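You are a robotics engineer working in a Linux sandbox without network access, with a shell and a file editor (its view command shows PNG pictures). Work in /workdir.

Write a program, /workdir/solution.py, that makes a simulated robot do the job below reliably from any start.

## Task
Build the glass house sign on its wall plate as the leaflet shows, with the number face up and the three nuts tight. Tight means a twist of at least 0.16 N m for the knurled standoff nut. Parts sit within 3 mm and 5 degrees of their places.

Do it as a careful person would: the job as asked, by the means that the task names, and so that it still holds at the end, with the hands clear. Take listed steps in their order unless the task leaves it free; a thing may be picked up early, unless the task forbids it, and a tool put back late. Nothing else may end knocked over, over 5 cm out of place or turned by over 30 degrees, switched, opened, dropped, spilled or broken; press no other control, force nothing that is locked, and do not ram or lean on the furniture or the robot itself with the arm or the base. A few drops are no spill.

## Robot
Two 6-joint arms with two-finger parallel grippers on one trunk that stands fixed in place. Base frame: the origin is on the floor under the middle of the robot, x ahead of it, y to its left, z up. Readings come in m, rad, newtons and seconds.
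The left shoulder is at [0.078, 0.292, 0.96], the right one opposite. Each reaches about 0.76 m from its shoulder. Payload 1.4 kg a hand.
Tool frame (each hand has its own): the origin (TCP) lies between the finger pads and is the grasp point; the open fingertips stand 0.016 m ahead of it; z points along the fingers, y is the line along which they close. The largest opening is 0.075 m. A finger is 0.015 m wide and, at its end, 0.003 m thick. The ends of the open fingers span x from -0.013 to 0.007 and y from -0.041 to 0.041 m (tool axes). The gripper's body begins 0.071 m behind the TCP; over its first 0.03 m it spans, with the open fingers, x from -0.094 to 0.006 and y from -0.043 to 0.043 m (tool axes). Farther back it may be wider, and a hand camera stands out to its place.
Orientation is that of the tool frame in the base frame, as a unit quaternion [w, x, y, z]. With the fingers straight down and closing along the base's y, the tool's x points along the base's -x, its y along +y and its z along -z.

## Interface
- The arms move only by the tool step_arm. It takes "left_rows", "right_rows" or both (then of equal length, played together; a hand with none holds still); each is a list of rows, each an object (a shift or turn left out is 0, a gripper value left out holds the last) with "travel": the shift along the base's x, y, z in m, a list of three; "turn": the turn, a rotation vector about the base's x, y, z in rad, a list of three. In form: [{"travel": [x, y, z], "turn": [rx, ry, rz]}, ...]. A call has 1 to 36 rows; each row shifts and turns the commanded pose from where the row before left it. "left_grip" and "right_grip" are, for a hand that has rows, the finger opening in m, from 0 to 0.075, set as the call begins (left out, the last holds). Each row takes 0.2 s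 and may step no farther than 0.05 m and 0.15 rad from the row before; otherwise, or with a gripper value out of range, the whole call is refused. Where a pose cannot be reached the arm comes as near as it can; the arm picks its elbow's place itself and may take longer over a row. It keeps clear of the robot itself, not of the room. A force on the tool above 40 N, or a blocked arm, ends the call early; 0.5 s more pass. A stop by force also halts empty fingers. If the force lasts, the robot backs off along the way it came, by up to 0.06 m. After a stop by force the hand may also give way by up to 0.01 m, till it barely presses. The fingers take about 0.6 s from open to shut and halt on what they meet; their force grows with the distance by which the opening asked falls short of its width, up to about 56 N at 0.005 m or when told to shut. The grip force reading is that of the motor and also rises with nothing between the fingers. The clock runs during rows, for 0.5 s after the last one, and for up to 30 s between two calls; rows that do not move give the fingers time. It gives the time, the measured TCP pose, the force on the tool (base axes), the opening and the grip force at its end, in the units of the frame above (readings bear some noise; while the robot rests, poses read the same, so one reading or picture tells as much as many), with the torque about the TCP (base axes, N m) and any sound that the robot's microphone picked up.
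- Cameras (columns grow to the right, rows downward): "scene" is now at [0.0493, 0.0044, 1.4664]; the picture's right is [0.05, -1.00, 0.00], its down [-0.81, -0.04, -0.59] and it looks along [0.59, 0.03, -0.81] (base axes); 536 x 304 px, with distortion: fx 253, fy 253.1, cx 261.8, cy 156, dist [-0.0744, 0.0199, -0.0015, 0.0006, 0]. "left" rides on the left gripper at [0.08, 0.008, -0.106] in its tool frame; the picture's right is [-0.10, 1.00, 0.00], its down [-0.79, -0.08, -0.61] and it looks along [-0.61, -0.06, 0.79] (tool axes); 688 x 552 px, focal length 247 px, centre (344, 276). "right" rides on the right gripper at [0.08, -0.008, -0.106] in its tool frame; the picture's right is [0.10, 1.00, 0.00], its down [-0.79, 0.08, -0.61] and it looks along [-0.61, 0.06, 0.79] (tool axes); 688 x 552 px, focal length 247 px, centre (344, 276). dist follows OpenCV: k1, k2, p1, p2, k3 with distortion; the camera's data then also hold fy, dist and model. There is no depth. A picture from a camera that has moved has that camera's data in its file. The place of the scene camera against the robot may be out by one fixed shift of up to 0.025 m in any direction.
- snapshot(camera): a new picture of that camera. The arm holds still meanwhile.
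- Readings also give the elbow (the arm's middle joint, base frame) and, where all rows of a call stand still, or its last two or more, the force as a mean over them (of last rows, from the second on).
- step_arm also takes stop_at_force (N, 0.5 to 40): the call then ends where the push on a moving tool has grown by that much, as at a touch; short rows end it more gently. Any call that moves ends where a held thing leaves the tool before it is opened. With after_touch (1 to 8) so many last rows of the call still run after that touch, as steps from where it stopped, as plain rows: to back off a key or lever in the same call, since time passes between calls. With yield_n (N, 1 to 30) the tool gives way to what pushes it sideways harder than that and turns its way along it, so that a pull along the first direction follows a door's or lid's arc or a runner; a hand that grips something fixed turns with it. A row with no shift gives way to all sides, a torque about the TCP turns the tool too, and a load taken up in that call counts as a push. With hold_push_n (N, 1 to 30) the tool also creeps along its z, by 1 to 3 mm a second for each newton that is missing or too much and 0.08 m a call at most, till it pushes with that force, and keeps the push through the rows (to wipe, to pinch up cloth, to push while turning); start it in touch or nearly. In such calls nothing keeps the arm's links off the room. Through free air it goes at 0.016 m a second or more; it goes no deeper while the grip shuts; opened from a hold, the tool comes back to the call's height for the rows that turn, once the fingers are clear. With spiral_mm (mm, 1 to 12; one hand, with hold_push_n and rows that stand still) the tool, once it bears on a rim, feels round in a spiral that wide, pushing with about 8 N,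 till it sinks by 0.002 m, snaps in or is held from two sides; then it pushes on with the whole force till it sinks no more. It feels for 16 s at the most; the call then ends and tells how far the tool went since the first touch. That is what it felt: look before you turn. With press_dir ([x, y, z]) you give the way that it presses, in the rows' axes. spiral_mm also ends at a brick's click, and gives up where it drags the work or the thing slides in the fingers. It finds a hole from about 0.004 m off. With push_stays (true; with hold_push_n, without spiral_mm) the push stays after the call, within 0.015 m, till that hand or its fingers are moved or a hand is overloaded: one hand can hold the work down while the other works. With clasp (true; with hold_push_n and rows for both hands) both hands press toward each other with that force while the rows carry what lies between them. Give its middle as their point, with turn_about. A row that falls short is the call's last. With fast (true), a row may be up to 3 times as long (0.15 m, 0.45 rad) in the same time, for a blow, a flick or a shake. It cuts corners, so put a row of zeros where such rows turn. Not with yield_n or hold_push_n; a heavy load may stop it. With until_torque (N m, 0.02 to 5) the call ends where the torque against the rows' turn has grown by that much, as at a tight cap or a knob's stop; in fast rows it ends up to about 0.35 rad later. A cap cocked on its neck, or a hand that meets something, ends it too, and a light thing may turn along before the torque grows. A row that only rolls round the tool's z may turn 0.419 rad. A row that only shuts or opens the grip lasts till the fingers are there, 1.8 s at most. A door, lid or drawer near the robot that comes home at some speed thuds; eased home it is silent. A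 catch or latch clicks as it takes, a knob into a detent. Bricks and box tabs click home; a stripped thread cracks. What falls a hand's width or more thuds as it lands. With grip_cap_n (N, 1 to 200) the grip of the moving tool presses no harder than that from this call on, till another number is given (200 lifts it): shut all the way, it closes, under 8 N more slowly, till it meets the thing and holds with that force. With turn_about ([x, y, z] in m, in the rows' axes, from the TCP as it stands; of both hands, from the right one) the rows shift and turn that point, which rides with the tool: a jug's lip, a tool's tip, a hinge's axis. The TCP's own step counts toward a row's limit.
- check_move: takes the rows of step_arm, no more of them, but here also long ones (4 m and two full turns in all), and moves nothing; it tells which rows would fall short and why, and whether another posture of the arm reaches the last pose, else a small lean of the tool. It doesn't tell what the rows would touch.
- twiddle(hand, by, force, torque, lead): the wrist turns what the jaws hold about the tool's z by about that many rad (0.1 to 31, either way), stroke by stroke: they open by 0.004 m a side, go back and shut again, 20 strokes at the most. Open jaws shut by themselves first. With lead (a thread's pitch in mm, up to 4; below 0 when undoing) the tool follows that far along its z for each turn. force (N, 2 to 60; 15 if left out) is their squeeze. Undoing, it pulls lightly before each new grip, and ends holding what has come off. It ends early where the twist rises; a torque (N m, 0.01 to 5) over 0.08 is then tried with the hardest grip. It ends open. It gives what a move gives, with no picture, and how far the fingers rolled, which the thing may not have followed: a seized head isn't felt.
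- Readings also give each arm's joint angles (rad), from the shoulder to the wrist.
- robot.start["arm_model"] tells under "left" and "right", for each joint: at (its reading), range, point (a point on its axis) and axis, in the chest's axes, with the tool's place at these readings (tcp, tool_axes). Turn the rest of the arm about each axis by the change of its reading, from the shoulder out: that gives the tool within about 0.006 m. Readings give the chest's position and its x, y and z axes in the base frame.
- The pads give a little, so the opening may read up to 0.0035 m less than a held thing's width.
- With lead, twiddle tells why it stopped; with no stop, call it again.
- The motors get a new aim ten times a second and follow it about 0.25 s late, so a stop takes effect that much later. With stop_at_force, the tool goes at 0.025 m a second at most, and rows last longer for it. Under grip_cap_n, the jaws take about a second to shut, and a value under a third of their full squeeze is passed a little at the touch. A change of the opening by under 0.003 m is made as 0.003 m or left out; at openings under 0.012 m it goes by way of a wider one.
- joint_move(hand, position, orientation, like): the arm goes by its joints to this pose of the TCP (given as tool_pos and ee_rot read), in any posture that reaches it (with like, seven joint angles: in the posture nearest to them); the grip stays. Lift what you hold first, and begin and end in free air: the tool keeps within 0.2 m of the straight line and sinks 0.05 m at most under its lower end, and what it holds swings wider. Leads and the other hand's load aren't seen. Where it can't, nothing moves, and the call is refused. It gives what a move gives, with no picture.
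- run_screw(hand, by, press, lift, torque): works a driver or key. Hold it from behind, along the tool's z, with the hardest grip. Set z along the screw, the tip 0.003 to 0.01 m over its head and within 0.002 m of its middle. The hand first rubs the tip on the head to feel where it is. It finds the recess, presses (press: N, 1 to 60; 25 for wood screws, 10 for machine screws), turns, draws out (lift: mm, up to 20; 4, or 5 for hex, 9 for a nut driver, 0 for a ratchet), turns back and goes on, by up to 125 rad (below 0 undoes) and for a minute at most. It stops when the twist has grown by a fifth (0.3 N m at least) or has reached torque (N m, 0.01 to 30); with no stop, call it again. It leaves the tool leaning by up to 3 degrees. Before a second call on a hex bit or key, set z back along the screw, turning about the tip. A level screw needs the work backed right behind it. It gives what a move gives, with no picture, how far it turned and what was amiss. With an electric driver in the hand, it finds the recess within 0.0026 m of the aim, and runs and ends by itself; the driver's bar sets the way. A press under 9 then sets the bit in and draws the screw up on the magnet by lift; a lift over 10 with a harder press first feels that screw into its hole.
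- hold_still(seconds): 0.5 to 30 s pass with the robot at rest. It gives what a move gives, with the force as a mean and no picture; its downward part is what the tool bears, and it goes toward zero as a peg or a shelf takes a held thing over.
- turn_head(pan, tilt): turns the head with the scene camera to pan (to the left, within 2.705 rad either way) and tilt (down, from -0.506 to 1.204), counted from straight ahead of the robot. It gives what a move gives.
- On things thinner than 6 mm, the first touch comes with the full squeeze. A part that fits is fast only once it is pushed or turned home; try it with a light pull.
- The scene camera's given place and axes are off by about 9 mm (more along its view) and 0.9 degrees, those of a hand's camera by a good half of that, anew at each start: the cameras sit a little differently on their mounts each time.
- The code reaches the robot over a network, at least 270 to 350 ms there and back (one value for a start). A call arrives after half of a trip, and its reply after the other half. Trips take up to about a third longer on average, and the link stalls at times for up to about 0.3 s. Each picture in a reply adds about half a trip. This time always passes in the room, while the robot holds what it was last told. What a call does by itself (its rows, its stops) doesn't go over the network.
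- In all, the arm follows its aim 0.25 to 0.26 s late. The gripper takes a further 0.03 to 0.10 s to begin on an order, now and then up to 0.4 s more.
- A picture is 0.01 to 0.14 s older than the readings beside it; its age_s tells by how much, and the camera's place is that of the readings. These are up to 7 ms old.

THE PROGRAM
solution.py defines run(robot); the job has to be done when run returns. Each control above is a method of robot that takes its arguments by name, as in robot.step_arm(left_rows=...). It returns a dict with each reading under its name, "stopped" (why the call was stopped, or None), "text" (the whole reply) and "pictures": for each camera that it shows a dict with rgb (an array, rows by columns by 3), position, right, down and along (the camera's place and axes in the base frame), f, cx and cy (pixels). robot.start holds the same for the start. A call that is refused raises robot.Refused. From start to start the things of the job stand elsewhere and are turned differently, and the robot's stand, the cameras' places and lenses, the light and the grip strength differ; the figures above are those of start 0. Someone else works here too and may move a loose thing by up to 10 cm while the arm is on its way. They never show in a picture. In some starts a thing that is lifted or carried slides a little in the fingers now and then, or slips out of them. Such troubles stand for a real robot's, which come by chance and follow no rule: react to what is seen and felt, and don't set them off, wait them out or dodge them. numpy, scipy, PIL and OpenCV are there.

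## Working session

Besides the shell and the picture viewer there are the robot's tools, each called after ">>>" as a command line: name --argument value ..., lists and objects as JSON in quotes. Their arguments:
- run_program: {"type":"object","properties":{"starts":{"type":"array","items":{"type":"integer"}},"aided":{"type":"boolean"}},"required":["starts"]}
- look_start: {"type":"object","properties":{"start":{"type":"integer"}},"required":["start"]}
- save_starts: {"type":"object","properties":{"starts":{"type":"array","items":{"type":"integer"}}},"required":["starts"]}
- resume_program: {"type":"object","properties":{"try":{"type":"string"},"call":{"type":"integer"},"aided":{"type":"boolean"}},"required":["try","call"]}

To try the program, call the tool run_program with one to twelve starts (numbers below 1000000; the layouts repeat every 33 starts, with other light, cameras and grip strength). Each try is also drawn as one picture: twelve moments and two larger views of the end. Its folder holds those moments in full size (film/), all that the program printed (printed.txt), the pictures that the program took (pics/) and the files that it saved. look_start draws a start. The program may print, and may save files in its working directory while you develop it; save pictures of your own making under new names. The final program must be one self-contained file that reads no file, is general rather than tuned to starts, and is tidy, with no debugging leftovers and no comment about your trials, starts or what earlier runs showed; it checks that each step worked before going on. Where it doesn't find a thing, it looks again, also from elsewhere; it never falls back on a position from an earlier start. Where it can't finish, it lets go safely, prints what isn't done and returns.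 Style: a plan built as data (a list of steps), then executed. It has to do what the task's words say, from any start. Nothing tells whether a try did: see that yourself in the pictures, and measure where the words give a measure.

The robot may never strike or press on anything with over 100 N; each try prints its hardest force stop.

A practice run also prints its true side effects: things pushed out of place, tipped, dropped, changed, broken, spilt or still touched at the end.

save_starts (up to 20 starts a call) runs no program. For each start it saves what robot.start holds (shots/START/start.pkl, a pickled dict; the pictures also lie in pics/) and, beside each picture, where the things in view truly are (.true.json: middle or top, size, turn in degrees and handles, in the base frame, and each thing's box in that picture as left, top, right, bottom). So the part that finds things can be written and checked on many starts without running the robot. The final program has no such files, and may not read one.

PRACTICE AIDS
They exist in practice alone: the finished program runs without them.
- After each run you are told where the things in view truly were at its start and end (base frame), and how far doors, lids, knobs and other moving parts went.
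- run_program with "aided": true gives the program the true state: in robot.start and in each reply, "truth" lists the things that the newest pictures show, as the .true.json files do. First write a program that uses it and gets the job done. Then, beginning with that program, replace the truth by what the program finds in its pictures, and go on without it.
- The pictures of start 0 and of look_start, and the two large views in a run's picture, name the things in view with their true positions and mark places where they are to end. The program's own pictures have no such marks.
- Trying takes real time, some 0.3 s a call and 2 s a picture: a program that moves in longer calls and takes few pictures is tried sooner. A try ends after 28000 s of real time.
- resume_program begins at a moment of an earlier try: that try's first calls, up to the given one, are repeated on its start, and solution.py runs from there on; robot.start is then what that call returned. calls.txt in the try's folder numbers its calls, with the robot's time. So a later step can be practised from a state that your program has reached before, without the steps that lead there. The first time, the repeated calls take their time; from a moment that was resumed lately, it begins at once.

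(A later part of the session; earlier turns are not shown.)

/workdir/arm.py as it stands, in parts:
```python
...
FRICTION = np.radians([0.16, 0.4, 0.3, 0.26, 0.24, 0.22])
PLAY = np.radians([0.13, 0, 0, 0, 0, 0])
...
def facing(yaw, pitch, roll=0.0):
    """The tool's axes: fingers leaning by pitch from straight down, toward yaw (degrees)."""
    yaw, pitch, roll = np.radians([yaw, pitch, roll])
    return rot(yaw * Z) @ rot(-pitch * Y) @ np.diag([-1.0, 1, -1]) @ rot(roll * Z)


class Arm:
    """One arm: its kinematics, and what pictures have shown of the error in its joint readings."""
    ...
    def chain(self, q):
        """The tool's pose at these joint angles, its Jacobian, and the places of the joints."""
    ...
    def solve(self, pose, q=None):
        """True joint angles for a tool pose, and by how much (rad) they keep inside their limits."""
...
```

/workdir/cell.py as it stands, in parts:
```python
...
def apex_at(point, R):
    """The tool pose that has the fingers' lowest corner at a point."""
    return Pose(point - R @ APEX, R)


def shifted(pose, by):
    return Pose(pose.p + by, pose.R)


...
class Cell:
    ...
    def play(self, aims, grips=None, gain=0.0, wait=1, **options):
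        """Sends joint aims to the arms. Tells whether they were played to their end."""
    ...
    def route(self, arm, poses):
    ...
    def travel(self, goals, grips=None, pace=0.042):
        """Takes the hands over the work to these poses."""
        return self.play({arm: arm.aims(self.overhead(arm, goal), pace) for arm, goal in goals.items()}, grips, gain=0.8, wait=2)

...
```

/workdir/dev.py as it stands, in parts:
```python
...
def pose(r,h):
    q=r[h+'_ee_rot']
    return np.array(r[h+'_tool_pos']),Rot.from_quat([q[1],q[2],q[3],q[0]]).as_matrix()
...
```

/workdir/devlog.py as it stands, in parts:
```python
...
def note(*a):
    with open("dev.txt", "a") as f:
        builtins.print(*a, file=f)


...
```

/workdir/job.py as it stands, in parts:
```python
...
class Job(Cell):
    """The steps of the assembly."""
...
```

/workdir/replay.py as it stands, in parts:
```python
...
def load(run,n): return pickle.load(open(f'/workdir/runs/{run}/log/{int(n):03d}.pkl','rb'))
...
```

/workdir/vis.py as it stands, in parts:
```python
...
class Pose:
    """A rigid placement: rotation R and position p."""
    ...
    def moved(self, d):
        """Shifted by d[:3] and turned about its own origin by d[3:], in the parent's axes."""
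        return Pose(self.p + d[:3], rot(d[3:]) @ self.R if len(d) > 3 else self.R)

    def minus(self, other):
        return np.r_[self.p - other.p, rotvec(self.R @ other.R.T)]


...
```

View /workdir/tmp/a.png

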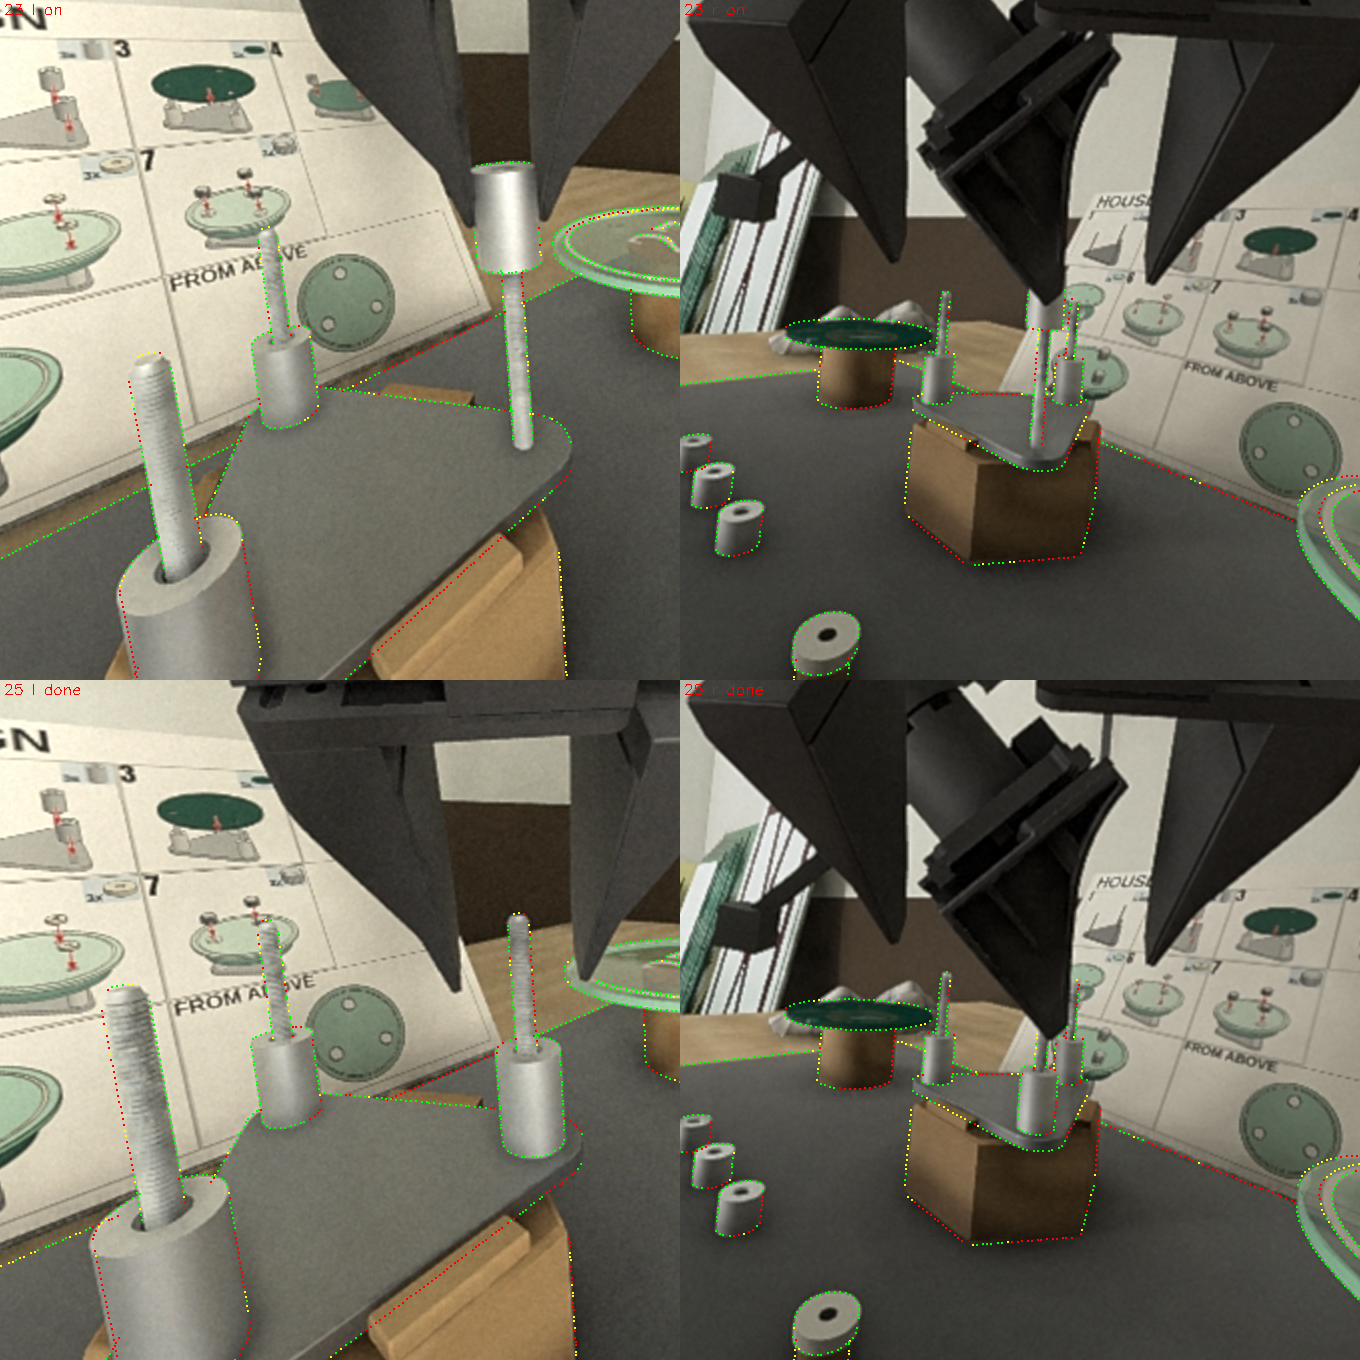

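```bash
cd /workdir && cat > x3.py <<'EOF'
import os
os.environ['OMP_NUM_THREADS']=os.environ['OPENBLAS_NUM_THREADS']='1'
import sys; sys.path.insert(0,'/workdir')
from job import *
import arm as armmod
import traceback
def run(robot):
    c=Job(Spy(robot)); L,R=c.arms; LOG=[]
    c.board.pose=Pose([0.55,0,0.76]); armmod.PLAY[:]=0
    F0=armmod.FRICTION.copy()
    try:
        T0={a:apex_at(np.array([0.56,0.12*a.sign,0.96]),facing(-25*a.sign,50)) for a in c.arms}
        c.travel(T0)
        rng=np.random.default_rng(int(abs(robot.start['left_tool_pos'][1])*1e4))
        for k in range(5):
          for name,f,ori in (('A',0,1),('Ap',0,0),('C6',0.6,1),('C1',1.0,1),('C6p',0.6,0)):
            armmod.FRICTION[:]=F0
            G={a:T0[a].moved(np.r_[rng.uniform(-0.01,0.01,3),rng.uniform(-0.05,0.05,3)]) for a in c.arms}
            c.play({a:a.aims(c.route(a,[shifted(G[a],0.025*Z+np.r_[rng.uniform(-0.02,0.02,2),0]),shifted(G[a],0.022*Z),shifted(G[a],0.009*Z)]),0.02) for a in c.arms},gain=0.8,wait=1)
            for a in c.arms: G[a]=shifted(G[a],np.r_[rng.normal(0,0.0012,2),0]); a.dir=np.sign(np.linalg.solve(a.chain(a.q)[1],[0,0,-1,0,0,0]))*np.array([0,0,1,1,0,0])
            E=[[a.tool.pose.minus(shifted(G[a],0.009*Z)) for a in c.arms]]
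            for h in (6,4,3,2,1.5,1,-4):
                aims={}
                for a in c.arms:
                    goal=shifted(G[a],h*1e-3*Z); d=goal.minus(a.tool.pose); d[3:]*=ori
                    e=np.linalg.solve(a.chain(a.q)[1],d)
                    lag=a.q-a.aim-a.sag
                    want=-F0*np.sign(e)
                    cross=np.where(np.abs(e)>np.radians(0.04),np.clip((lag-want)*np.sign(e),0,2*F0)*np.sign(e),0)
                    aims[a]=[a.aim+e+f*cross]
                c.play(aims,wait=0,gain=0.5)
                E.append([a.tool.pose.minus(shifted(G[a],h*1e-3*Z)) for a in c.arms])
            LOG.append((name,np.array(E)))
    except Exception: note(traceback.format_exc())
    pickle.dump(LOG,open('x3.pkl','wb'))
EOF
cp x3.py solution.py; cat > s6.py <<'EOF'
import pickle,glob,sys,numpy as np
np.set_printoptions(linewidth=220,suppress=True,formatter={'float':lambda v:'%4.2f'%v})
LOG=sum([pickle.load(open(f,'rb')) for f in glob.glob(f'runs/{sys.argv[1]}_*/x3.pkl')],[])
for name in dict(LOG):
    E=np.concatenate([e.transpose(1,0,2) for n,e in LOG if n==name])
    r=np.linalg.norm(E[...,:2],axis=2)*1e3
    print(name,len(E),'\n  xy rms',np.sqrt((r**2).mean(0)),'P<.5',(r<.5).mean(0),'\n  z mean',E[...,2].mean(0)*1e3,'sd',E[...,2].std(0)*1e3,'\n  rot',np.degrees(np.sqrt((E[...,3:]**2).sum(2).mean(0))))
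EOF
```

```text
(no output)
```

>>> run_program --starts '[0,1]' --aided true

```text
start 0: the program ran to its end; ended at 239 s after 201 calls; force stops 0; side effects: none; picture: runs/013_start0/film.png
truly, at the start (base frame, m): green drilled disc middle [0.62, 0.235, 0.822], turned -90.0 degrees; clear number disc middle [0.62, -0.235, 0.822], turned -90.0 degrees; long standoff barrel middle [0.47, 0.206, 0.774], turned 0.0 degrees; short standoff barrel middle [0.47, 0.05, 0.768], turned 0.0 degrees; white nylon bush middle [0.47, -0.05, 0.772], turned 0.0 degrees; long standoff barrel middle [0.47, 0.258, 0.774], turned 0.0 degrees; short standoff barrel middle [0.47, 0.102, 0.768], turned 0.0 degrees; white nylon bush middle [0.47, -0.102, 0.772], turned 0.0 degrees; long standoff barrel middle [0.47, 0.31, 0.774], turned 0.0 degrees; short standoff barrel middle [0.47, 0.154, 0.768], turned 0.0 degrees; white nylon bush middle [0.47, -0.154, 0.772], turned 0.0 degrees; knurled standoff nut middle [0.47, -0.206, 0.767], turned 0.0 degrees; knurled standoff nut middle [0.47, -0.258, 0.767], turned 0.0 degrees; knurled standoff nut middle [0.47, -0.31, 0.767], turned 0.0 degrees; steel wall plate middle [0.612, 0.0, 0.847], turned -90.0 degrees; sign work board middle [0.58, 0.0, 0.78], turned -90.0 degrees
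truly, at the end (base frame, m): green drilled disc middle [0.62, 0.235, 0.822], turned -90.0 degrees; clear number disc middle [0.62, -0.235, 0.822], turned -90.0 degrees; long standoff barrel middle [0.47, 0.206, 0.774], turned 0.0 degrees; short standoff barrel middle [0.47, 0.05, 0.768], turned 0.0 degrees; white nylon bush middle [0.47, -0.05, 0.772], turned 0.0 degrees; long standoff barrel middle [0.47, 0.258, 0.774], turned 0.0 degrees; short standoff barrel middle [0.47, 0.102, 0.768], turned 0.0 degrees; white nylon bush middle [0.47, -0.102, 0.772], turned 0.0 degrees; long standoff barrel middle [0.47, 0.31, 0.774], turned 0.0 degrees; short standoff barrel middle [0.47, 0.154, 0.768], turned 0.0 degrees; white nylon bush middle [0.47, -0.154, 0.772], turned 0.0 degrees; knurled standoff nut middle [0.47, -0.206, 0.767], turned 0.0 degrees; knurled standoff nut middle [0.47, -0.258, 0.767], turned 0.0 degrees; knurled standoff nut middle [0.47, -0.31, 0.767], turned 0.0 degrees; steel wall plate middle [0.612, 0.0, 0.847], turned -90.0 degrees; sign work board middle [0.58, 0.0, 0.78], turned -90.0 degrees

start 1: the program ran to its end; ended at 250 s after 201 calls; force stops 0; side effects: none; picture: runs/013_start1/film.png
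truly, at the start (base frame, m): green drilled disc middle [0.52, 0.235, 0.822], turned -90.0 degrees; clear number disc middle [0.52, -0.235, 0.822], turned -90.0 degrees; long standoff barrel middle [0.37, 0.206, 0.774], turned 0.0 degrees; short standoff barrel middle [0.37, 0.05, 0.768], turned 0.0 degrees; white nylon bush middle [0.37, -0.05, 0.772], turned 0.0 degrees; long standoff barrel middle [0.37, 0.258, 0.774], turned 0.0 degrees; short standoff barrel middle [0.37, 0.102, 0.768], turned 0.0 degrees; white nylon bush middle [0.37, -0.102, 0.772], turned 0.0 degrees; long standoff barrel middle [0.37, 0.31, 0.774], turned 0.0 degrees; short standoff barrel middle [0.37, 0.154, 0.768], turned 0.0 degrees; white nylon bush middle [0.37, -0.154, 0.772], turned 0.0 degrees; knurled standoff nut middle [0.37, -0.206, 0.767], turned 0.0 degrees; knurled standoff nut middle [0.37, -0.258, 0.767], turned 0.0 degrees; knurled standoff nut middle [0.37, -0.31, 0.767], turned 0.0 degrees; steel wall plate middle [0.512, 0.0, 0.847], turned -90.0 degrees; sign work board middle [0.48, 0.0, 0.78], turned -90.0 degrees
truly, at the end (base frame, m): green drilled disc middle [0.52, 0.235, 0.822], turned -90.0 degrees; clear number disc middle [0.52, -0.235, 0.822], turned -90.0 degrees; long standoff barrel middle [0.37, 0.206, 0.774], turned 0.0 degrees; short standoff barrel middle [0.37, 0.05, 0.768], turned 0.0 degrees; white nylon bush middle [0.37, -0.05, 0.772], turned 0.0 degrees; long standoff barrel middle [0.37, 0.258, 0.774], turned 0.0 degrees; short standoff barrel middle [0.37, 0.102, 0.768], turned 0.0 degrees; white nylon bush middle [0.37, -0.102, 0.772], turned 0.0 degrees; long standoff barrel middle [0.37, 0.31, 0.774], turned 0.0 degrees; short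 standoff barrel middle [0.37, 0.154, 0.768], turned 0.0 degrees; white nylon bush middle [0.37, -0.154, 0.772], turned 0.0 degrees; knurled standoff nut middle [0.37, -0.206, 0.767], turned 0.0 degrees; knurled standoff nut middle [0.37, -0.258, 0.767], turned 0.0 degrees; knurled standoff nut middle [0.37, -0.31, 0.767], turned 0.0 degrees; steel wall plate middle [0.512, 0.0, 0.847], turned -90.0 degrees; sign work board middle [0.48, 0.0, 0.78], turned -90.0 degrees
```

```bash
cd /workdir && cat runs/013_start0/dev.txt 2>/dev/null | head; python s6.py 013
```

```text
A 20 
  xy rms [2.36 0.91 0.85 0.85 0.91 0.94 0.92 1.16] P<.5 [0.00 0.25 0.30 0.35 0.35 0.25 0.25 0.10] 
  z mean [-0.07 -1.22 -1.00 -0.74 -0.51 -0.13 0.37 1.71] sd [1.98 1.59 1.74 1.02 1.18 1.49 1.06 1.70] 
  rot [0.34 0.34 0.30 0.24 0.26 0.23 0.27 0.30]
Ap 20 
  xy rms [2.34 0.90 0.83 0.90 0.89 0.81 0.61 0.89] P<.5 [0.00 0.15 0.30 0.40 0.30 0.35 0.50 0.30] 
  z mean [-1.67 -1.68 -0.29 0.20 0.02 -0.02 0.14 1.46] sd [2.47 1.81 1.25 1.26 1.64 1.24 0.87 1.63] 
  rot [0.40 0.51 0.52 0.49 0.51 0.48 0.49 0.44]
C6 20 
  xy rms [2.36 1.16 1.05 1.04 0.98 0.67 1.01 1.00] P<.5 [0.05 0.25 0.15 0.10 0.35 0.60 0.35 0.25] 
  z mean [-1.59 -0.60 0.29 0.30 -0.35 -0.75 0.05 0.71] sd [2.24 1.57 0.99 1.21 1.48 1.11 1.38 1.52] 
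  rot [0.38 0.30 0.28 0.24 0.22 0.26 0.30 0.26]
C1 20 
  xy rms [1.92 1.74 1.36 1.35 1.09 1.17 1.53 1.36] P<.5 [0.05 0.00 0.10 0.10 0.20 0.20 0.05 0.10] 
  z mean [-0.56 0.07 0.41 -0.32 -0.63 -0.20 0.64 -0.21] sd [2.15 2.58 1.97 1.68 1.08 1.78 1.45 1.46] 
  rot [0.39 0.49 0.37 0.33 0.29 0.36 0.35 0.33]
C6p 20 
  xy rms [2.21 0.94 0.79 0.84 0.99 0.84 0.86 1.06] P<.5 [0.05 0.45 0.40 0.20 0.25 0.30 0.35 0.15] 
  z mean [-0.04 -0.45 -0.17 -0.12 -0.03 -0.55 -0.37 0.74] sd [1.88 1.34 0.91 0.89 1.14 1.34 1.22 1.70] 
  rot [0.32 0.32 0.32 0.33 0.32 0.31 0.31 0.35]
```

```bash
cd /workdir && cat > x4.py <<'EOF'
import os
os.environ['OMP_NUM_THREADS']=os.environ['OPENBLAS_NUM_THREADS']='1'
import sys; sys.path.insert(0,'/workdir')
from job import *
import traceback
def run(robot):
    c=Job(Spy(robot)); L,R=c.arms; LOG=[]
    c.board.pose=Pose([0.55,0,0.76])
    def go(tag,aims,**k):
        c.play(aims,**k); LOG.append(dict(tag=tag,aim=[a.aim.copy() for a in c.arms],q=[a.q.copy() for a in c.arms],r=STATE['reply'],path=[aims.get(a) for a in c.arms]))
    try:
        c.travel({a:apex_at(np.array([0.56,0.12*a.sign,0.98]),facing(-25*a.sign,50)) for a in c.arms})
        q0={a:a.aim.copy() for a in c.arms}; T0={a:a.chain(q0[a])[0] for a in c.arms}
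        def ik(a,d):
            q=q0[a].copy()
            for _ in range(4):
                T,J,_=a.chain(q); q=q+np.linalg.solve(J,T0[a].moved(np.array(d,float)).minus(T))
            return q
        back=np.array([1,1,-1,1,1,1.])*np.radians([0.9,1.2,1.0,1.0,1.0,1.0])*1.5
        def to(tag,l,r): go(tag,{a:[ik(a,d)-f*back for f in (1,1,0.66,0.33,0)] for a,d in ((L,l),(R,r))},wait=1)
        for i in range(10): to('same',[0]*6,[0]*6)
        for i in range(25): to('line',[0,0,0.00015*i,0,0,0],[0,0.00015*i,0,0,0,0])
        for i in range(25): to('turn',[0,0,0,0,0.001*i,0],[0,0,0,0,0,0.001*i])
    except Exception: note(traceback.format_exc())
    pickle.dump((LOG,robot.start['arm_model']),open('x4.pkl','wb'))
EOF
cp x4.py solution.py; cat > s7.py <<'EOF'
from arm import *
import pickle,sys
np.set_printoptions(linewidth=220,suppress=True,precision=2,formatter={'float':lambda v:'%5.1f'%v})
d=pickle.load(open(f'shots/0/start.pkl','rb'))
LOG=pickle.load(open(f'runs/{sys.argv[1]}/x4.pkl','rb'))[0]
A=[Arm(d,'left'),Arm(d,'right')]
for i,e in enumerate(LOG):
    o=[]
    for k,a in enumerate(A):
        D=a.chain(e['q'][k])[0].minus(a.chain(LOG[0]['aim'][k])[0])
        o.append(f"{D[:3]*1e3} {D[3:]*1e3}")
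    print(e['tag'],*o)
EOF
```

```text
(no output)
```

>>> run_program --starts '[1]' --aided true

```text
start 1: the program ran to its end; ended at 129 s after 61 calls; force stops 0; side effects: none; picture: runs/014_start1/film.png
truly, at the start (base frame, m): green drilled disc middle [0.52, 0.235, 0.822], turned -90.0 degrees; clear number disc middle [0.52, -0.235, 0.822], turned -90.0 degrees; long standoff barrel middle [0.37, 0.206, 0.774], turned 0.0 degrees; short standoff barrel middle [0.37, 0.05, 0.768], turned 0.0 degrees; white nylon bush middle [0.37, -0.05, 0.772], turned 0.0 degrees; long standoff barrel middle [0.37, 0.258, 0.774], turned 0.0 degrees; short standoff barrel middle [0.37, 0.102, 0.768], turned 0.0 degrees; white nylon bush middle [0.37, -0.102, 0.772], turned 0.0 degrees; long standoff barrel middle [0.37, 0.31, 0.774], turned 0.0 degrees; short standoff barrel middle [0.37, 0.154, 0.768], turned 0.0 degrees; white nylon bush middle [0.37, -0.154, 0.772], turned 0.0 degrees; knurled standoff nut middle [0.37, -0.206, 0.767], turned 0.0 degrees; knurled standoff nut middle [0.37, -0.258, 0.767], turned 0.0 degrees; knurled standoff nut middle [0.37, -0.31, 0.767], turned 0.0 degrees; steel wall plate middle [0.512, 0.0, 0.847], turned -90.0 degrees; sign work board middle [0.48, 0.0, 0.78], turned -90.0 degrees
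truly, at the end (base frame, m): green drilled disc middle [0.52, 0.235, 0.822], turned -90.0 degrees; clear number disc middle [0.52, -0.235, 0.822], turned -90.0 degrees; long standoff barrel middle [0.37, 0.206, 0.774], turned 0.0 degrees; short standoff barrel middle [0.37, 0.05, 0.768], turned 0.0 degrees; white nylon bush middle [0.37, -0.05, 0.772], turned 0.0 degrees; long standoff barrel middle [0.37, 0.258, 0.774], turned 0.0 degrees; short standoff barrel middle [0.37, 0.102, 0.768], turned 0.0 degrees; white nylon bush middle [0.37, -0.102, 0.772], turned 0.0 degrees; long standoff barrel middle [0.37, 0.31, 0.774], turned 0.0 degrees; short standoff barrel middle [0.37, 0.154, 0.768], turned 0.0 degrees; white nylon bush middle [0.37, -0.154, 0.772], turned 0.0 degrees; knurled standoff nut middle [0.37, -0.206, 0.767], turned 0.0 degrees; knurled standoff nut middle [0.37, -0.258, 0.767], turned 0.0 degrees; knurled standoff nut middle [0.37, -0.31, 0.767], turned 0.0 degrees; steel wall plate middle [0.512, 0.0, 0.847], turned -90.0 degrees; sign work board middle [0.48, 0.0, 0.78], turned -90.0 degrees
```

```bash
cd /workdir && python s7.py 014_start1
```

```text
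same [  0.1  -0.4   1.8] [ -1.5  -6.5  -2.5] [ -1.1  -1.9   1.8] [  0.4   1.5   3.9]
same [ -1.0   1.3   1.5] [  0.9  -6.4  -2.3] [ -0.6  -0.5   2.4] [  0.6  -4.2   5.2]
same [ -0.2   1.3   2.1] [  2.3 -12.0  -4.7] [ -1.0  -1.0   1.3] [  0.6  -3.7   2.2]
same [ -0.2   2.0   1.3] [  2.1  -7.5  -5.5] [ -0.6  -2.0   1.3] [  0.2  -2.0   2.6]
same [  0.2   1.4   2.6] [ -5.9  -7.2  -3.1] [ -1.7  -1.3   1.4] [  1.7   0.2  -0.1]
same [  0.7   1.3   2.1] [ -1.7  -3.4  -1.1] [ -1.6  -0.6   1.9] [  1.6  -2.1   0.6]
same [ -1.2   0.9   0.5] [  1.2  -5.5  -0.7] [  0.2   0.3   1.9] [  0.6  -5.7   3.4]
same [ -1.0   0.4   1.0] [  2.1  -5.6  -0.7] [ -0.2  -1.1   2.4] [ -0.6  -3.6  -0.5]
same [ -0.2   0.6   2.7] [ -0.0  -5.2  -0.1] [  0.0  -0.3   1.5] [  0.6  -3.0   2.9]
same [ -0.3   0.7   1.8] [  1.5  -4.6  -0.6] [ -0.2  -0.4   2.4] [ -0.1  -0.8   2.9]
line [ -1.1   1.8   2.2] [ -5.8  -8.4  -1.5] [ -0.6  -0.6   2.0] [ -0.3   0.0   1.6]
line [ -0.1   2.0   1.6] [ -3.9  -9.2  -0.4] [  0.0  -1.2   2.5] [ -1.6  -5.6   4.4]
line [ -2.7   1.3   2.4] [ -1.4  -8.0  -1.9] [  0.5  -1.3   2.3] [ -0.5  -1.6   0.4]
line [ -1.3   0.3   2.8] [ -0.3  -9.2  -1.9] [ -1.1  -1.4   2.5] [ -1.9  -1.1   3.0]
line [ -0.6   0.9   3.2] [ -4.6  -7.4  -3.6] [ -0.6  -1.4   1.7] [  0.2   1.1   4.5]
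line [ -0.5   0.7   4.2] [ -2.5  -6.2  -2.8] [ -0.3   0.4   2.0] [  0.5  -2.2   0.8]
line [  0.6   1.1   3.4] [  1.0  -7.7  -7.6] [  0.2  -1.7   1.0] [ -1.0  -0.3  -0.2]
line [ -0.2   0.6   4.6] [  1.2  -9.7  -4.6] [  0.4  -1.0   2.6] [  2.2  -0.1   3.1]
line [  0.1   1.3   3.8] [  0.1 -10.8  -3.6] [  0.4  -0.1   3.5] [  0.6  -4.7   2.6]
line [ -0.4   1.0   2.7] [ -0.6  -6.1  -1.0] [  1.0  -0.6   2.3] [ -1.7  -3.3   2.8]
line [ -1.2   3.0   3.6] [  1.3  -3.5  -2.1] [ -1.1  -0.7   0.7] [ -1.9   0.1   0.8]
line [ -0.3   2.2   4.6] [ -2.8  -8.9   1.6] [  0.0   0.3   3.4] [  0.5  -6.8   2.0]
line [ -0.1   0.8   3.5] [ -0.1  -8.5  -5.4] [ -0.3  -0.5   2.2] [ -2.9  -1.0  -0.2]
line [ -0.3   0.6   4.4] [  1.5  -9.2  -2.1] [ -1.1  -0.2   1.4] [ -3.2   1.1   4.8]
line [ -0.6   1.5   5.4] [ -5.3  -9.0  -2.5] [ -0.2  -0.1   2.5] [ -1.2  -1.8   4.9]
line [ -1.0   1.9   5.0] [ -2.6  -7.3   0.6] [  0.1   1.1   3.8] [ -0.7  -4.0   6.9]
line [ -0.3   1.1   5.4] [ -2.2  -8.8  -3.6] [ -1.0   0.4   1.9] [ -1.9  -6.7   4.9]
line [  0.4   2.0   4.5] [  1.2  -7.1  -2.2] [  0.6   1.9   2.2] [ -0.9  -6.2   3.8]
line [ -0.1   1.8   6.1] [ -2.1  -8.6   0.2] [  1.2   0.4   2.7] [  3.1  -4.1   3.6]
line [  0.6   1.3   5.6] [  2.1  -5.0  -3.2] [  0.7   0.7   1.7] [ -3.7  -4.9   3.6]
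line [ -0.3   0.3   7.6] [ -4.2  -7.2  -0.5] [ -0.2   1.0   2.0] [ -0.8  -2.8   0.9]
line [  0.2   0.6   6.7] [ -4.8  -8.0  -3.6] [ -0.5   0.2   2.0] [ -1.2  -3.8   2.8]
line [  0.4   0.1   6.3] [ -1.4  -7.0  -4.9] [  0.6   0.5   2.7] [ -2.9  -4.1   4.1]
line [  1.0   3.1   5.8] [  1.6  -7.9  -2.0] [  0.4  -0.0   2.0] [  3.5  -4.5   1.1]
line [ -0.9   1.3   7.5] [  1.7  -9.0  -3.7] [  1.7   1.1   2.6] [  2.8  -6.4   5.3]
turn [ -0.6   1.2   3.6] [ -1.4  -8.9  -0.7] [  0.4  -1.6   2.8] [  1.8  -1.8   1.3]
turn [  0.7   1.4   3.3] [  1.7  -2.4   1.2] [ -0.2  -1.9   2.9] [  0.1  -1.5   2.5]
turn [ -1.0   0.3   2.6] [ -2.7  -5.8  -0.3] [ -0.4  -3.0   3.0] [ -1.4  -3.5   4.4]
turn [ -1.3   0.9   2.2] [ -0.5  -1.1  -1.5] [  0.2  -1.1   2.2] [ -1.9  -4.2   8.2]
turn [  0.1  -0.3   2.4] [  0.7  -2.5   0.9] [  1.3  -1.9   3.5] [ -1.1  -3.5   3.1]
turn [  1.0   2.9   2.8] [ -1.1  -0.4  -3.1] [ -1.0  -2.8   2.6] [ -0.6  -0.7   3.7]
turn [  0.8   1.7   4.9] [ -1.0  -2.4  -5.0] [  0.1  -2.2   2.0] [ -1.8  -2.2   5.5]
turn [  0.6   2.6   2.5] [  2.9   0.8  -4.1] [ -0.7  -2.4   2.9] [ -3.0  -4.7  13.0]
turn [  0.1   2.8   2.4] [ -2.9   3.3  -3.3] [ -0.4  -2.3   2.1] [ -4.4  -0.5  13.0]
turn [ -1.2   1.5   2.7] [  0.4   2.3  -0.3] [ -0.4  -1.8   2.3] [ -4.5  -5.8  12.6]
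turn [ -1.1   0.8   4.7] [ -5.4  -2.3  -1.9] [ -0.4  -2.0   3.7] [  2.1  -3.3  12.3]
turn [  0.1   0.1   1.9] [ -4.0   6.3  -3.3] [  0.2  -1.9   2.9] [ -0.7  -7.1  11.9]
turn [ -0.4   0.6   3.6] [ -2.3   3.4  -0.9] [ -0.8  -3.2   1.8] [ -2.6  -0.5  14.0]
turn [  0.0  -0.2   3.7] [ -0.9   7.3  -6.0] [  0.2  -1.9   3.9] [ -4.5  -2.4  19.2]
turn [  0.3   1.4   2.3] [  0.1   9.7  -1.3] [ -0.9  -2.1   2.6] [ -2.7  -4.0  15.3]
turn [  0.2   0.6   3.8] [  0.5  10.8  -2.9] [  2.1  -0.9   3.2] [ -4.7  -3.4  13.2]
turn [ -0.1   1.7   3.4] [  3.2  10.0   0.7] [ -0.9  -2.0   1.5] [ -5.8  -4.6  13.3]
turn [  0.3   1.6   3.3] [  2.3  12.5  -0.1] [ -0.6  -1.6   1.3] [  0.8  -2.4  17.4]
turn [ -0.2   1.4   2.3] [ -3.8  13.7  -6.3] [ -0.7  -2.0   1.9] [  0.8  -3.9  17.6]
turn [ -0.1   1.4   4.7] [ -2.1  12.1  -1.0] [ -0.1  -3.9   2.0] [ -2.2  -2.8  18.3]
turn [ -0.3   2.5   3.3] [  1.4  16.9  -1.7] [ -0.9  -2.3   2.8] [ -1.5  -3.0  18.5]
turn [  0.5   2.3   2.3] [ -0.7  18.7  -5.7] [  0.6  -2.6   2.1] [ -3.3   1.3  20.3]
turn [  0.4   0.9   3.6] [  0.2  19.5  -1.6] [  0.3  -1.8   3.1] [ -5.1  -4.1  22.4]
turn [ -0.0   1.2   3.7] [ -0.7  18.3  -1.7] [  0.7  -2.4   1.8] [ -7.5  -5.7  24.0]
turn [ -0.2   0.4   1.4] [  1.2  22.8  -5.5] [ -0.3  -2.8   2.4] [ -2.4  -1.5  20.5]
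```

```bash
cd /workdir && export OMP_NUM_THREADS=1; cat > q2.py <<'EOF'
from job import *
import sys
np.set_printoptions(linewidth=220,suppress=True,precision=2,formatter={'float':lambda v:'%6.2f'%v})
from scipy.optimize import least_squares
for f in ('runs/011_start1/ck_10.pkl','runs/011_start0/ck_05.pkl'):
    c,_=pickle.load(open(f,'rb'))
    for a in c.arms:
        print(a.side)
        for q,o in a.sightings[::2]: print('  ',np.degrees(q).round(0),np.degrees(o))
    def res(x):
        r=[x[:3]/[0.02,0.02,0.003],x[3:4]/0.02,x[4:]/np.radians(2.5)]
        B=Pose(c.board.pose.p+x[:3],rot(x[3]*Z))@c.board.pose.inv()
        for k,a in enumerate(c.arms):
            for q,o in a.sightings: r.append((B@a.chain(q)[0]).minus(a.chain(q-o+x[4+6*k:10+6*k])[0])/np.r_[[0.0015]*3,[0.006]*3])
        return np.concatenate(r)
    s=least_squares(res,np.zeros(16)); print('board',s.x[:3]*1e3,np.degrees(s.x[3]),'rms',np.sqrt((s.fun[16:].reshape(-1,6)**2).mean(0)),'sd',np.sqrt(np.diag(np.linalg.inv(s.jac.T@s.jac)))[:4]*1e3)
EOF
python q2.py
```

```text
left
   [ 31.00 -20.00 139.00  19.00 102.00  13.00] [ -0.74   1.44  -0.56   0.83   0.47   0.84]
   [ 17.00  11.00 157.00 -34.00  90.00  -0.00] [ -0.40   1.08  -1.44   2.18   0.99   1.34]
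   [ 31.00  42.00  86.00   7.00  90.00  -0.00] [ -0.30   1.45  -2.12   2.91   0.79   1.28]
   [  8.00  10.00 160.00 -35.00  90.00  -0.00] [ -0.16   1.25  -1.94   2.80   0.90   1.53]
   [ 32.00  23.00 112.00  -1.00  90.00  -0.00] [ -0.22   1.13  -1.35   2.41   1.10   1.31]
   [ -2.00  10.00 160.00 -35.00  90.00  -0.00] [  0.62   1.48  -1.92   2.35   1.45   2.08]
   [-17.00  63.00  98.00 -72.00  28.00  90.00] [  0.45   0.76  -1.66   2.98   1.63   1.79]
   [-16.00  69.00 105.00 -84.00  29.00  91.00] [  0.62   0.90  -2.21   2.99   1.47   2.22]
   [ 17.00  53.00 116.00 -79.00  60.00  90.00] [  0.03   0.76  -1.65   3.15   0.87   1.75]
   [ 16.00  62.00 112.00 -83.00  60.00  90.00] [ -0.12   0.85  -1.82   3.40   1.02   2.05]
   [ 40.00  10.00 139.00 -16.00  90.00   2.00] [ -0.56   1.12  -1.12   2.08   0.62   0.99]
   [ 31.00  38.00  77.00  21.00  90.00  -1.00] [ -0.31   1.48  -2.38   3.41   1.04   1.33]
   [ 31.00  38.00  80.00  15.00  90.00  -0.00] [ -0.44   1.34  -2.01   3.08   0.95   1.28]
   [ 33.00  20.00 147.00 -32.00  90.00  -0.00] [ -0.44   0.44  -1.06   2.76   1.24   1.51]
   [ 32.00  24.00 110.00   2.00  90.00   0.00] [ -0.23   1.15  -1.29   2.13   1.10   1.39]
   [ 26.00  -1.00 152.00 -16.00  90.00   1.00] [ -0.62   1.51  -1.39   1.89   0.76   1.09]
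   [ 40.00  31.00  94.00   7.00  90.00  -0.00] [ -0.39   0.99  -1.44   2.51   0.98   1.19]
   [ 35.00   8.00 105.00  22.00  89.00  -2.00] [ -0.29   1.11  -0.79   1.63   0.92   1.23]
right
   [ 29.00 -20.00 139.00  19.00 100.00  13.00] [ -1.30   0.50   0.02   0.65  -1.31   1.51]
   [ 21.00  16.00 116.00  -3.00  66.00 -18.00] [ -0.92   0.28  -0.25   1.61  -0.98   1.76]
   [ 24.00  -5.00 141.00  -8.00  74.00 -11.00] [ -1.24   0.55  -0.51   1.71  -1.22   1.66]
   [-23.00  75.00  82.00 -66.00   8.00  89.00] [ -0.48   0.57  -1.61   1.95  -0.88   2.94]
   [  9.00  52.00 112.00 -73.00  39.00  89.00] [ -0.91   0.53  -0.68   1.76  -1.33   2.60]
   [  9.00  57.00 108.00 -80.00  37.00  93.00] [ -1.11   0.33  -0.74   1.84  -1.49   2.90]
   [  6.00  63.00 103.00 -77.00  33.00  90.00] [ -0.99   0.24  -0.83   2.27  -1.73   2.42]
board [ -6.18   1.21  -0.32] 0.16094633012730405 rms [  0.64   0.68   0.48   0.45   0.65   0.54] sd [  0.52   0.94   0.57   1.69]
left
   [ 23.00  -1.00 123.00  12.00  97.00   6.00] [  1.15  -1.54   1.33  -1.27   2.26   1.12]
   [ 13.00  26.00 139.00 -36.00  90.00  -0.00] [  0.54  -1.19   1.35  -1.60   1.92   0.90]
   [ 27.00  57.00  47.00  25.00  90.00   0.00] [  0.82  -2.00   3.89  -2.82   2.07   0.92]
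   [ 27.00  60.00  57.00  12.00  90.00   0.00] [  0.95  -1.88   3.57  -2.71   2.24   0.93]
   [  6.00  13.00 136.00 -15.00  90.00   0.00] [  0.61  -1.39   1.37  -1.47   1.92   1.17]
   [ 27.00  38.00  75.00  23.00  90.00   0.00] [  1.15  -1.76   2.85  -2.44   2.23   1.06]
   [ 27.00  37.00  81.00  15.00  90.00  -0.00] [  0.95  -1.63   2.59  -2.30   2.34   1.10]
   [ 27.00  39.00  84.00  10.00  90.00  -0.00] [  1.05  -1.64   2.72  -2.40   2.48   1.11]
   [ -1.00  24.00 137.00 -26.00  90.00  -0.00] [  0.64  -1.22   1.37  -1.58   1.51   0.92]
   [ 33.00  50.00  59.00  26.00  90.00  -0.00] [  0.79  -1.85   3.46  -2.82   2.45   0.95]
   [ 34.00  51.00  61.00  20.00  90.00  -0.00] [  1.08  -1.77   3.40  -2.82   2.46   0.94]
right
   [ 22.00  -1.00 123.00  13.00  95.00   7.00] [  0.07  -1.40   0.99  -0.48   0.20   2.40]
   [ 24.00  25.00 104.00   0.00  65.00 -19.00] [  0.09  -1.05   1.50  -1.12   0.33   2.26]
board [  8.00  -1.57  -2.71] -0.1422583870874668 rms [  0.56   0.67   0.57   0.55   0.56   0.38] sd [  1.64   2.85   1.10   5.49]
```

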